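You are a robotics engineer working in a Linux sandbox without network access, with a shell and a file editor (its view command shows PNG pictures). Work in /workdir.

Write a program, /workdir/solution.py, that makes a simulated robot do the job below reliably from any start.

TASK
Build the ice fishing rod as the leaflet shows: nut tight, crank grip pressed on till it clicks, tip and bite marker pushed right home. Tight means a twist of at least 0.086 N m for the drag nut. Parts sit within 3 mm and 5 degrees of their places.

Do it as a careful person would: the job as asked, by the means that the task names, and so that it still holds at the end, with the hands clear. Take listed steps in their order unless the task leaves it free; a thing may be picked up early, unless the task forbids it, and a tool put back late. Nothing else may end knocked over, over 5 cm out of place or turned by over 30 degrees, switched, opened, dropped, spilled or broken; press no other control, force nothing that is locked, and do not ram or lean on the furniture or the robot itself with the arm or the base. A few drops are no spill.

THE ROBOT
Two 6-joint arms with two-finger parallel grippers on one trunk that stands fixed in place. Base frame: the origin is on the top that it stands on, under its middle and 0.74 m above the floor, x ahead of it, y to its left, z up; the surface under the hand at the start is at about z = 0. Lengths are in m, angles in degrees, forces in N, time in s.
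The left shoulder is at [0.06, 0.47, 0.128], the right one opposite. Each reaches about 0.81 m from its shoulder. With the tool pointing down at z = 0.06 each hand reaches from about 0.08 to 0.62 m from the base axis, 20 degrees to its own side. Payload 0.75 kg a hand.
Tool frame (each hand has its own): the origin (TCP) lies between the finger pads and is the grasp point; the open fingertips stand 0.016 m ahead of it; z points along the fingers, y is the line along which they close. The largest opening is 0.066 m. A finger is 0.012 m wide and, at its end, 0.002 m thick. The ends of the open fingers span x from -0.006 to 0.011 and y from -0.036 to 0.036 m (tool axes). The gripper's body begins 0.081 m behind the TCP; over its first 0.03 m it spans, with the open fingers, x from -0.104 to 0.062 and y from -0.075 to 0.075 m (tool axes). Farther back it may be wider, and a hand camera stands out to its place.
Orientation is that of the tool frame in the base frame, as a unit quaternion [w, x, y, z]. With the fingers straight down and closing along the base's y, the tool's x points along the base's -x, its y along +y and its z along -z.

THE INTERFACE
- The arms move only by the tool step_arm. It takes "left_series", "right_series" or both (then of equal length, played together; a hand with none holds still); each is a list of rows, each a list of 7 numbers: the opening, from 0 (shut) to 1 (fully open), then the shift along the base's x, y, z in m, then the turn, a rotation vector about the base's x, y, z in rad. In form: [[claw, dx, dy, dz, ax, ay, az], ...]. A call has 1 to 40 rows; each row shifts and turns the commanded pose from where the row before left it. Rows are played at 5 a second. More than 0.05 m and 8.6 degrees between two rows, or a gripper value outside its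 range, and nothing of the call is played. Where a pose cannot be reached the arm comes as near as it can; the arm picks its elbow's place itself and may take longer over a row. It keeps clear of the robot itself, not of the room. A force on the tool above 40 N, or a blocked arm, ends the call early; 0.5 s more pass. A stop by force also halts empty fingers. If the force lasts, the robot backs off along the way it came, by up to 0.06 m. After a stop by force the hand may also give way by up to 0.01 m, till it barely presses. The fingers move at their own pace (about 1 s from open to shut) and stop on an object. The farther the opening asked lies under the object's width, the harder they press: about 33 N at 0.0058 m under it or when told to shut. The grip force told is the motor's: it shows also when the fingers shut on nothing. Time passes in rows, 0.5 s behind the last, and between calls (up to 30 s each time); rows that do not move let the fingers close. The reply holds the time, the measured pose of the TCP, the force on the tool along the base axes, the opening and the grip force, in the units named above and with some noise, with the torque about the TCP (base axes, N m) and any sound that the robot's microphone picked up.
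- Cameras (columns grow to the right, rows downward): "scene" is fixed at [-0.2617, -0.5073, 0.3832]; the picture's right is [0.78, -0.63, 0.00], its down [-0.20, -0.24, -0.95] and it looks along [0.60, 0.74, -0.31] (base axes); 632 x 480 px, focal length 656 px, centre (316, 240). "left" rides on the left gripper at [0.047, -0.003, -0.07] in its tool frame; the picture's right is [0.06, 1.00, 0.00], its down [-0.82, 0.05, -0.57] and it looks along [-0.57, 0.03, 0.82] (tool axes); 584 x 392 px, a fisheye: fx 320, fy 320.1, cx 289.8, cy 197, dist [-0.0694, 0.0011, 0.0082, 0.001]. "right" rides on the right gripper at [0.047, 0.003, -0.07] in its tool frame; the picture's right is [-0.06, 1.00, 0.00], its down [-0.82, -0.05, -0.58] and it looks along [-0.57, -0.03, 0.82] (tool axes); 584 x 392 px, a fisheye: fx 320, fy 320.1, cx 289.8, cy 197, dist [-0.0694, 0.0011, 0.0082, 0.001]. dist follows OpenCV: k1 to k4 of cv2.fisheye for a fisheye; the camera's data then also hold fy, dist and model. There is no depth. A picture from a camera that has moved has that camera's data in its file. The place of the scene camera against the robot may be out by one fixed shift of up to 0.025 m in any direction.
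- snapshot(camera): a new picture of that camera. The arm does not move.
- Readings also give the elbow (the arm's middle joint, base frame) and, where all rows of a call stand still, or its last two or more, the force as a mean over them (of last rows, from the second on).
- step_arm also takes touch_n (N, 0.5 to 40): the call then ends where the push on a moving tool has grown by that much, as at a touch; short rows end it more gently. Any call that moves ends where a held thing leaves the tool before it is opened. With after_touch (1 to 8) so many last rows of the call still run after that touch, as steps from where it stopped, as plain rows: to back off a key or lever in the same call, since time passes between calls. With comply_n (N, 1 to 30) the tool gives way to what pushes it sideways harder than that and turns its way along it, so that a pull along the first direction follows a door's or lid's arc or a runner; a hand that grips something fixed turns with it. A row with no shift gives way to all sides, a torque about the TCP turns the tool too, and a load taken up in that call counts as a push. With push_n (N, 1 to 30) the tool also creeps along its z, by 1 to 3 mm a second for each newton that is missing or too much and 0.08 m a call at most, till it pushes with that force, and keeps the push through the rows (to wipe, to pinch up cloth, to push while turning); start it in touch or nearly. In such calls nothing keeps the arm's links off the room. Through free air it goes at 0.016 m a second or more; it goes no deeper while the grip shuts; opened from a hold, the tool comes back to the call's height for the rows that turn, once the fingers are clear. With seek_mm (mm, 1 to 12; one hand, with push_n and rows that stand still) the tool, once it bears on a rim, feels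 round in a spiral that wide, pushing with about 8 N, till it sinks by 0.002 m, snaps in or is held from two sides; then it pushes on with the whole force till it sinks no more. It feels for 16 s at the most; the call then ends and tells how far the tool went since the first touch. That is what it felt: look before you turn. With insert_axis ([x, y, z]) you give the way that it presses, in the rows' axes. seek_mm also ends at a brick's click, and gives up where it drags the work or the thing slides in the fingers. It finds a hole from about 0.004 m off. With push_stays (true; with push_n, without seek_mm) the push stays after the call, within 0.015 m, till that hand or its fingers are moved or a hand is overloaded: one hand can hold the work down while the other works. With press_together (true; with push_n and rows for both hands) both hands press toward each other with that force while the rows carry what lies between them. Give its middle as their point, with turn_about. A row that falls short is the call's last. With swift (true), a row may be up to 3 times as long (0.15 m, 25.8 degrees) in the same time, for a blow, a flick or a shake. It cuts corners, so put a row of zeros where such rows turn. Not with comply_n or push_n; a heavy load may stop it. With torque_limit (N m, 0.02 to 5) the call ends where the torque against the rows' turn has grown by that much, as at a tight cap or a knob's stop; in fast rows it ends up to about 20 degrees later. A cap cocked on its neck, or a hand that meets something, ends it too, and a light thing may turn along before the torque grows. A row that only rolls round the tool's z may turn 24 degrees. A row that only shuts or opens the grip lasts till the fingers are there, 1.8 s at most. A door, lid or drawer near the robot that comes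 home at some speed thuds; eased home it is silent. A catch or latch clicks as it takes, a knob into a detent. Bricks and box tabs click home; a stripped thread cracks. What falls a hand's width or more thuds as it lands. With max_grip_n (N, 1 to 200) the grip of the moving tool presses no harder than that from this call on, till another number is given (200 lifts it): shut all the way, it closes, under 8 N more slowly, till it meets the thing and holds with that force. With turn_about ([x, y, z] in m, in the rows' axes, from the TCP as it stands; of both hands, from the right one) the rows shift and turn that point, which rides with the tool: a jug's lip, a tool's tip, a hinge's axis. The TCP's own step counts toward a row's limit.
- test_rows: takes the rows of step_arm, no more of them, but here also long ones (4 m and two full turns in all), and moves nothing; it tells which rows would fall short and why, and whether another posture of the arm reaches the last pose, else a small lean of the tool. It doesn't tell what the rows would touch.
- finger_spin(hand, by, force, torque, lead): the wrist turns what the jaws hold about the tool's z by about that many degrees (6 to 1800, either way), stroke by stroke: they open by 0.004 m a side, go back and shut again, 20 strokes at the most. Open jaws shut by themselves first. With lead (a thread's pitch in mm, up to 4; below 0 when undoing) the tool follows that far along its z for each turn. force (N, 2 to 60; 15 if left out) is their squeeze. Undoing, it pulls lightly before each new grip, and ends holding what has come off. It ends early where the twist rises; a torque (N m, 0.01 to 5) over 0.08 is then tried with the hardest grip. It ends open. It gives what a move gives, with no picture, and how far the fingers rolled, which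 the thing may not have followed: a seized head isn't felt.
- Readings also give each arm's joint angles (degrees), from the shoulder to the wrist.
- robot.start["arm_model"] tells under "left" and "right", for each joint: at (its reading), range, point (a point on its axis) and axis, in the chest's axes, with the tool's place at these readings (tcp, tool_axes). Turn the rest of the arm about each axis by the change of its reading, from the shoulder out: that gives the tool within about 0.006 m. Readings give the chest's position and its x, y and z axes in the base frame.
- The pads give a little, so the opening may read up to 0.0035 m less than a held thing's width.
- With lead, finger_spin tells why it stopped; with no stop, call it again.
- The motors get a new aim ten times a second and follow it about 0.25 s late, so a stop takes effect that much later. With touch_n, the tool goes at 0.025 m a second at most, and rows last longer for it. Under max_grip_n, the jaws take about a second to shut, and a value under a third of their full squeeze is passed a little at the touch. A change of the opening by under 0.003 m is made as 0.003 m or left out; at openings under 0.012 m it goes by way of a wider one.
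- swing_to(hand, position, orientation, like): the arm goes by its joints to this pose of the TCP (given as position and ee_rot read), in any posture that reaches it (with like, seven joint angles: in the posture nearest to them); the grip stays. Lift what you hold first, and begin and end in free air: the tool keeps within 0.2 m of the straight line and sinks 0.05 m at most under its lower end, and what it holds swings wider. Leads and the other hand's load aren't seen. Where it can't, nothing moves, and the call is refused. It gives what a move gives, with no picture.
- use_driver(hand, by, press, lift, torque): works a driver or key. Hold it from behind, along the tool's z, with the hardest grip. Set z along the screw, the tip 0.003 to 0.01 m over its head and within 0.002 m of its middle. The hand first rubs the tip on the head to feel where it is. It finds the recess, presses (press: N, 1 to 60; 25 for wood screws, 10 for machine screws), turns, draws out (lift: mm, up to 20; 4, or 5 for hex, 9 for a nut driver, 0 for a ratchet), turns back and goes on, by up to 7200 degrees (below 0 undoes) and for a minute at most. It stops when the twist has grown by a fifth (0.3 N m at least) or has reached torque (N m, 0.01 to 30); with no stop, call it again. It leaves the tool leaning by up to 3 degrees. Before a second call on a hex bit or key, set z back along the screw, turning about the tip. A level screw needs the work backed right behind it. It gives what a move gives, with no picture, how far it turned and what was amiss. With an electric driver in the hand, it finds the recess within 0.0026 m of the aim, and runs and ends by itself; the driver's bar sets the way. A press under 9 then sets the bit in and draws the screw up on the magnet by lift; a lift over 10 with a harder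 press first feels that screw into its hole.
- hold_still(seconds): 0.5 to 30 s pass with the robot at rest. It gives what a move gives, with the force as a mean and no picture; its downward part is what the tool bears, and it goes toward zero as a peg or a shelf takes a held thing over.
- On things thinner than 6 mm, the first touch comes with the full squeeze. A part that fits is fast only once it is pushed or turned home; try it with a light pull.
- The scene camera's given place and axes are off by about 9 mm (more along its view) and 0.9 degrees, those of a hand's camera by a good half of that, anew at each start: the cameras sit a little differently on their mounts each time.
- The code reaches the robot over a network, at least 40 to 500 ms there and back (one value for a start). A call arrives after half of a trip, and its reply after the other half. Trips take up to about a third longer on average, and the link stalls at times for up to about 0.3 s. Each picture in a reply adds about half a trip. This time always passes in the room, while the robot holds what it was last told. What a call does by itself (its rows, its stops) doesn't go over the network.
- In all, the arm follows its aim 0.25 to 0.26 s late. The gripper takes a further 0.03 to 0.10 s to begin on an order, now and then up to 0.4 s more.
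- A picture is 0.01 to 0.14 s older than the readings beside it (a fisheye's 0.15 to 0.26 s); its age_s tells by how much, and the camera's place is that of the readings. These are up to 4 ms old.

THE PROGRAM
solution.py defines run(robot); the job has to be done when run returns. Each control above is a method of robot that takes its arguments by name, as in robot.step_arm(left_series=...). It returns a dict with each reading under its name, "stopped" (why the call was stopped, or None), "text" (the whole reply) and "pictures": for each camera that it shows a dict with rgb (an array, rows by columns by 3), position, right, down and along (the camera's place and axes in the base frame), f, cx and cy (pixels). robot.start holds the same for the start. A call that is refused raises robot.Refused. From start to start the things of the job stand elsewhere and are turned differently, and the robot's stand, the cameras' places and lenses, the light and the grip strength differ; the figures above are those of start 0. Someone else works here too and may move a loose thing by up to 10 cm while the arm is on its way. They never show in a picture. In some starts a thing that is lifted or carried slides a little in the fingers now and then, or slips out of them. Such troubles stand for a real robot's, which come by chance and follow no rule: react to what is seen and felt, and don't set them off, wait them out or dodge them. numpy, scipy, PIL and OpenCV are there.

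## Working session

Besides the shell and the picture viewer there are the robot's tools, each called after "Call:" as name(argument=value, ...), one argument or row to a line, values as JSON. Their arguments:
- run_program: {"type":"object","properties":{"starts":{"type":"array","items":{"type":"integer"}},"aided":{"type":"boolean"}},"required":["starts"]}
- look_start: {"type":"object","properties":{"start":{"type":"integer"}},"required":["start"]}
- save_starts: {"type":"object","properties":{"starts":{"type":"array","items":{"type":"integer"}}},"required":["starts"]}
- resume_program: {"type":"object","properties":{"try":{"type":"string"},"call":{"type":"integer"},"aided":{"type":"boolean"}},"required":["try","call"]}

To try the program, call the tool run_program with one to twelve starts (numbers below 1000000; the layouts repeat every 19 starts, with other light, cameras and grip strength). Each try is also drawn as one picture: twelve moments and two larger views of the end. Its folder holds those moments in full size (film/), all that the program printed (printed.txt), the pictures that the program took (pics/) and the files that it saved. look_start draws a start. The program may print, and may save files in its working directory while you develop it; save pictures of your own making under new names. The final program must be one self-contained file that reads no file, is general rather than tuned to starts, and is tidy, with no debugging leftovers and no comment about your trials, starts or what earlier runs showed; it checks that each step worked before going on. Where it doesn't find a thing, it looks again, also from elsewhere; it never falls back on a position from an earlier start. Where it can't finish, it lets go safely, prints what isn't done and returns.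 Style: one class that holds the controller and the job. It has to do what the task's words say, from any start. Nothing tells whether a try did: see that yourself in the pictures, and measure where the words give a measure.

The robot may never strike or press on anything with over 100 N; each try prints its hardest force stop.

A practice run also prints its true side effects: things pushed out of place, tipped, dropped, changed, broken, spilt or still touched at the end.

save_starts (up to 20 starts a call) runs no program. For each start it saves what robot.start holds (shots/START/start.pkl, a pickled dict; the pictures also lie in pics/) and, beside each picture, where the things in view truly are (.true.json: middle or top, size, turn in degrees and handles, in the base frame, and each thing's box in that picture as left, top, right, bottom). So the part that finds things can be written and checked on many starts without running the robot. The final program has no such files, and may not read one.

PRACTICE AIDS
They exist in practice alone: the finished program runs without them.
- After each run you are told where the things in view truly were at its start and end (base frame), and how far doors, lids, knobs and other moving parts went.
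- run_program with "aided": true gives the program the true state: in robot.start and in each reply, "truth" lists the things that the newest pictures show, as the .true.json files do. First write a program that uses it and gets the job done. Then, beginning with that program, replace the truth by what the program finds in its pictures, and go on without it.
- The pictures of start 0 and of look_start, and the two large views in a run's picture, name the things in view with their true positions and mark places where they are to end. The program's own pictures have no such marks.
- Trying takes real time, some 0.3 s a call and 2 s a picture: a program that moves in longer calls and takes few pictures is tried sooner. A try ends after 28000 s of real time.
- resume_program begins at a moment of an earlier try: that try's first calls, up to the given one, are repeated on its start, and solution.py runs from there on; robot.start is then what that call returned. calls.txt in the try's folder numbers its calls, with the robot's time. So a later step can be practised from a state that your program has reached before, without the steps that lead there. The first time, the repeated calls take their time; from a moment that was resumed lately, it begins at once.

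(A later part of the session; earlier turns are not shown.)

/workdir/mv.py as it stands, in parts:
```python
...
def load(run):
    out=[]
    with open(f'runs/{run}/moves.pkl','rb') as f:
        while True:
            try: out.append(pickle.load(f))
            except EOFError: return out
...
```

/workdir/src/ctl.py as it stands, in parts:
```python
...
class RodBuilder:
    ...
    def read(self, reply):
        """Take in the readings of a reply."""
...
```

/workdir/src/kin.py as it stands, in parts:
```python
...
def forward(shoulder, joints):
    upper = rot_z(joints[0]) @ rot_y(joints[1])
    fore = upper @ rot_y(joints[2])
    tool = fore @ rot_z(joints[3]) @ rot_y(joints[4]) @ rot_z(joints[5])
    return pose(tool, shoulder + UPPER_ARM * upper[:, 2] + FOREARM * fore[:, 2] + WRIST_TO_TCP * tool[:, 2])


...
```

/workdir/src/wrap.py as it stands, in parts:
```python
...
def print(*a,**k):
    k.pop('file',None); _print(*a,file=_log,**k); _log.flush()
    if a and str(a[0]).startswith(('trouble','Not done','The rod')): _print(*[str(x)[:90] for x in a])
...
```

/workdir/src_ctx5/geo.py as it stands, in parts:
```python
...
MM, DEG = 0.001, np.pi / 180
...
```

View /tmp/a.png

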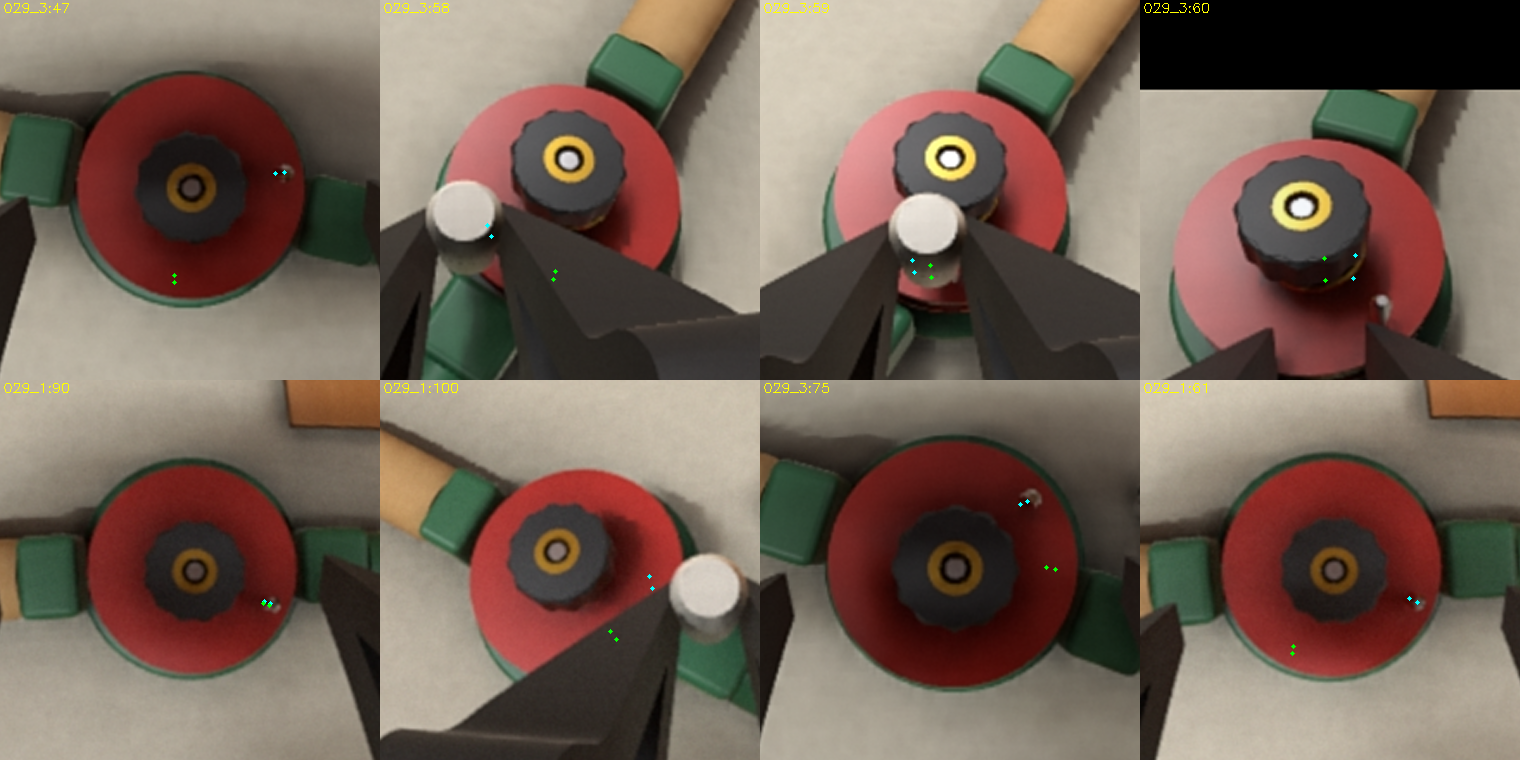

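```bash
cd /workdir && cat > ld.py <<'E'
import pickle,sys,glob,numpy as np
for f in ('geo','eng','pal','fit','kin'): exec(open(f'src/{f}.py').read())
np.set_printoptions(suppress=True,precision=1,linewidth=200)
f=open(f'runs/{sys.argv[1]}/moves.pkl','rb'); M=[]
try:
    while 1: M.append(pickle.load(f))
except EOFError: pass
for m in M:
    if int(sys.argv[2])<=m['n']<=int(sys.argv[3]):
        sh=np.array([0.06,0.47 if m['arm']=='left' else -0.47,0.128])
        print(m['n'],m['arm'][0],m['rows'],forward(sh,m['told'])[:3,3]/MM,'J',m['told']/DEG,'lead',m['lead']/DEG,'play',m['play'][:,0]/DEG,'F',m['w'][:3],'' if m['ok'] else 'STOP')
E
python ld.py 029_start3 398 411; python ld.py 029_start1 703 712;  python ld.py 029_start1 726 736; python ld.py 029_start4 390 410; python ld.py 029_start3 470 473
```

```text
398 r 1 [ 131.8 -148.1   26.5] J [102.7  18.5 131.6 -81.6  45.5 137.9] lead [ 1.1  1.6 -0.5 -0.8  1.7  4.7] play [ 1.2  2.1 -0.1 -0.9  1.7  4.4] F [-1.3 -3.7 -0.1] 
399 r 4 [ 133.3 -149.5   54.1] J [102.4  12.6 130.4 -74.   47.  127.2] lead [ 1.4  1.  -0.5 -0.8  2.3  4.6] play [ 1.2  2.1 -0.1 -0.9  1.7  4.4] F [ 0.3 -2.3 -8.9] 
402 r 20 [176.9 -42.8  58.3] J [ 58.6  27.8 101.9  56.5  47.4  83.5] lead [-0.4  1.1  0.3  0.7  0.4 -0. ] play [ 1.4  1.9 -0.1 -1.   1.9  4.6] F [1.8 2.4 5.1] 
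405 r 2 [189.7 -41.4  53.8] J [ 57.4  28.1 103.3  60.7  44.4  75.3] lead [-0.3  1.  -0.  -0.1  0.5  0.7] play [ 0.1  0.3 -0.2 -0.4  0.8  1.1] F [1.6 1.7 5.2] 
406 r 1 [193.5 -38.2  57.2] J [ 57.2  28.1 102.7  60.9  44.3  75.2] lead [-0.3 -0.9 -0.7 -0.2  0.7  0.7] play [-0.1  0.2 -0.5 -0.3  0.8  0.9] F [-2.4 -2.  -6.3] 
407 r 1 [193.4 -39.2  57.3] J [ 57.2  27.8 103.1  61.1  44.   75.2] lead [-0.3 -0.9  0.1 -0.3  1.   0.7] play [-0.1  0.1 -0.3 -0.4  0.8  0.9] F [ 8.5 10.8 -4.3] 
408 r 1 [191.3 -39.3  57.3] J [ 57.4  27.7 103.3  61.4  43.9  75. ] lead [-0.1 -0.8 -0.1 -0.6  1.1  0.9] play [-0.1  0.1 -0.3 -0.4  0.8  0.9] F [ 8.9 10.8 -3.4] 
409 r 1 [191.5 -39.3  57.4] J [ 57.4  27.7 103.4  61.5  43.8  74.8] lead [-0.5 -0.8 -0.1 -0.8  1.1  1.1] play [-0.2  0.1 -0.4 -0.4  0.8  0.9] F [ 5.6 10.7 -5.6] 
410 r 1 [192.1 -39.4  57.6] J [ 57.3  27.7 103.3  61.4  44.   74.8] lead [-0.4 -0.8 -0.  -0.6  1.   1.1] play [-0.3  0.1 -0.4 -0.4  0.8  0.9] F [ 5.8 10.6 -4.7] 
705 r 19 [250.  -35.4  61.6] J [ 79.1  28.6  99.4 -56.2  38.8 -88.8] lead [-0.  -1.3 -1.4  6.2  2.6 -4.9] play [-1.5 -2.3  1.3  2.8  3.  -1.6] F [0.4 1.7 4.8] 
708 r 3 [247.5 -19.8  53.5] J [ 79.9  31.5  96.9 -57.9  38.6 -86.9] lead [ 0.1 -1.5 -1.8  6.2  2.5 -4.4] play [-0.9 -2.2 -0.9  3.   2.8 -3.5] F [ -2.3 -12.5   3. ] 
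709 r 1 [239.2 -17.1  52. ] J [ 80.6  31.6  96.6 -55.8  38.4 -86.8] lead [-0.2 -3.4 -2.   7.   2.5 -5.4] play [-0.5 -2.3 -1.3  5.5  2.6 -4.2] F [ 0.2  0.3 -6. ] 
710 r 1 [244.9 -19.7  51.8] J [ 79.8  31.5  96.7 -55.9  38.3 -86.7] lead [-0.4 -3.5 -2.1  7.   2.7 -5.5] play [-0.6 -2.4 -1.4  6.   2.6 -4.8] F [ 0.5  0.4 -7.7] 
711 r 1 [238.6 -15.9  53.4] J [ 80.6  31.5  96.2 -54.9  38.5 -87.8] lead [-0.1 -3.6 -1.9  6.5  2.6 -5.2] play [-0.3 -2.5 -1.5  6.   2.6 -4.8] F [ 1.5 -0.2 -8.1] 
712 r 1 [240.7 -16.9  53.3] J [ 80.3  31.5  96.2 -54.8  38.5 -88. ] lead [-0.5 -3.6 -1.9  6.4  2.7 -5. ] play [-0.3 -2.5 -1.5  6.   2.6 -4.8] F [-0.5  2.3 -8. ] 
726 r 1 [240.5 -15.7  49.8] J [ 80.3  32.   96.3 -55.7  38.  -86.8] lead [-0.6 -1.7 -0.7  6.2  1.9 -4.7] play [-0.3 -2.7 -1.5  6.6  2.3 -5.3] F [-1.3  1.7  6.3] 
727 r 1 [240.6 -15.7  49.5] J [ 80.3  32.   96.4 -56.1  37.8 -86.4] lead [-0.6 -1.6 -0.6  6.4  1.9 -4.9] play [-0.3 -2.7 -1.3  6.6  2.2 -5.2] F [-1.5  0.1  8.6] 
728 r 8 [239.8 -15.5  47.8] J [ 80.2  32.1  96.5 -55.5  37.3 -86.5] lead [-0.4 -1.8 -0.8  6.3  2.5 -4.8] play [-0.3 -2.7 -1.2  6.6  2.1 -5.2] F [0.2 0.9 3.4] 
729 r 8 [238.7 -14.6  45.9] J [ 80.3  32.3  96.4 -55.5  37.2 -86.5] lead [-0.2 -3.9 -0.7  6.3  2.3 -4.9] play [-0.3 -2.7 -1.2  6.6  2.1 -5.2] F [ 3.3 13.4 -5.3] 
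730 r 1 [239.3 -16.6  43. ] J [ 80.4  32.5  97.  -56.9  37.2 -85.3] lead [-0.3 -1.7 -0.9  6.6  2.4 -5.1] play [-0.3 -2.7 -1.2  6.6  2.1 -5.2] F [ 0.2 -2.2  4.2] 
731 r 1 [239.7 -16.2  40.9] J [ 80.3  32.8  97.  -57.3  36.9 -84.7] lead [-0.6 -1.7 -0.8  6.5  2.1 -5.1] play [-0.3 -2.7 -1.3  6.8  2.1 -5.3] F [-2.3  2.5  6.8] 
734 r 1 [240.1 -14.3  35.8] J [ 80.3  33.5  97.7 -60.5  35.5 -81.5] lead [ 0.1 -0.3 -0.3  0.4  0.8 -0.8] play [ 0.  0. -0.  0.  0. -0.] F [-0.4  1.9  9.2] 
735 r 3 [227.7 -25.   36.4] J [ 81.7  31.9  99.5 -58.   37.  -82.8] lead [ 0.4 -2.4  0.1 -0.1  0.4 -0.4] play [ 0.  0. -0.  0.  0. -0.] F [ 4.3 13.  -3.8] 
392 l 18 [237.5 411.7 237.9] J [-14.1 -19.  105.3  -3.8  97.6 -11.4] lead [-0.2  0.8 -0.5  0.1 -0.2  0. ] play [ 0.1  0.5 -0.2 -4.1  0.3  4.6] F [-7.3  0.3 -7. ] 
393 r 26 [145.2  23.7 101.7] J [ 89.5  39.3  66.2 -25.1  72.5 -97.9] lead [ 0.  0. -0. -0.  0.  0.] play [ 0.  0. -0. -0.  0.  0.] F [ 0.4 18.2 -2.3] STOP
395 r 1 [145.1  23.6 101.8] J [ 89.5  39.3  66.3 -25.1  72.5 -97.9] lead [-0.  0. -0. -0. -0. -0.] play [ 0.  0. -0. -0.  0.  0.] F [ 0.9 19.  -1.5] 
396 r 1 [145.1  23.6 101.8] J [ 89.5  39.3  66.3 -25.1  72.5 -97.9] lead [-0.  0. -0. -0. -0. -0.] play [ 0.  0. -0. -0.  0.  0.] F [ 1.9 18.2 -0.9] 
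397 l 1 [238.2 412.6 237.4] J [-13.9 -18.7 105.2  -3.8  97.7 -11.2] lead [-0.5  0.5 -0.4  0.1 -0.4 -0.1] play [-0.2  0.1 -0.2 -1.9 -0.1  1.3] F [-1.9  0.3 -2.6] 
398 l 1 [238.2 412.7 237.4] J [-13.8 -18.7 105.2  -3.8  97.7 -11.2] lead [-0.5  0.5 -0.4  0.1 -0.4 -0.2] play [-0.2  0.1 -0.2 -1.9 -0.1  1.3] F [-2.9  0.6 -6.3] 
400 r 37 [ 251.9 -411.8  257. ] J [ 19.9 -17.6 100.6  -3.1  98.4  15.8] lead [-3.1 -2.6  5.2  1.8 -4.7 -3.5] play [ 0.  0. -0. -0.  0.  0.] F [8.9 3.7 5.3] 
402 l 26 [142.8  44.  102.2] J [-78.6  17.9  97.6  -1.2  44.2 175.4] lead [ 0.  0. -0.  0.  0.  0.] play [ 0.  0. -0.  0.  0.  0.] F [-2.2  9.4 -0.5] STOP
404 r 1 [ 251.5 -412.2  256.9] J [ 19.8 -17.7 100.7  -3.1  98.4  15.8] lead [-3.  -2.5  5.1  1.8 -4.7 -3.4] play [-2.4 -1.6  4.4  1.7 -4.6 -2.2] F [8.5 4.2 4.8] 
405 r 1 [ 251.5 -412.2  256.9] J [ 19.8 -17.7 100.7  -3.1  98.4  15.8] lead [-3.  -2.5  5.1  1.8 -4.7 -3.4] play [-2.4 -1.6  4.4  1.7 -4.6 -2.2] F [8.3 3.8 5.8] 
406 l 1 [142.   43.  102.4] J [-78.9  18.1  97.4  -0.8  44.2 175. ] lead [ 0.2 -0.1  0.2 -0.3 -0.   0.4] play [ 0.  0. -0.  0.  0.  0.] F [-1.5  9.5 -0.4] 
407 l 1 [142.   43.  102.4] J [-78.9  18.1  97.4  -0.8  44.2 175. ] lead [ 0.2 -0.1  0.2 -0.3 -0.   0.4] play [ 0.  0. -0.  0.  0.  0.] F [-1.5  9.2 -0.1] 
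408 r 3 [ 250.1 -416.2  240. ] J [ 17.2 -19.7 105.2  -1.4  94.1  14. ] lead [-3.  -2.3  5.1  1.8 -5.3 -4. ] play [-2.4 -1.6  4.4  1.7 -4.6 -2.2] F [7.7 4.8 7.4] 
409 l 3 [145.5  40.5 104.8] J [-78.9  18.1  97.    0.6  43.9 175.2] lead [ 0.  0.  0. -0.  0.  0.] play [ 0.  0.  0. -0.  0.  0.] F [-0.6  6.  -3.1] STOP
472 l 21 [146.5 -27.4 101.4] J [-89.   38.5  67.6  24.7  69.5  89.3] lead [0. 0. 0. 0. 0. 0.] play [0. 0. 0. 0. 0. 0.] F [ 0.1 17.2 -2.3] STOP
```

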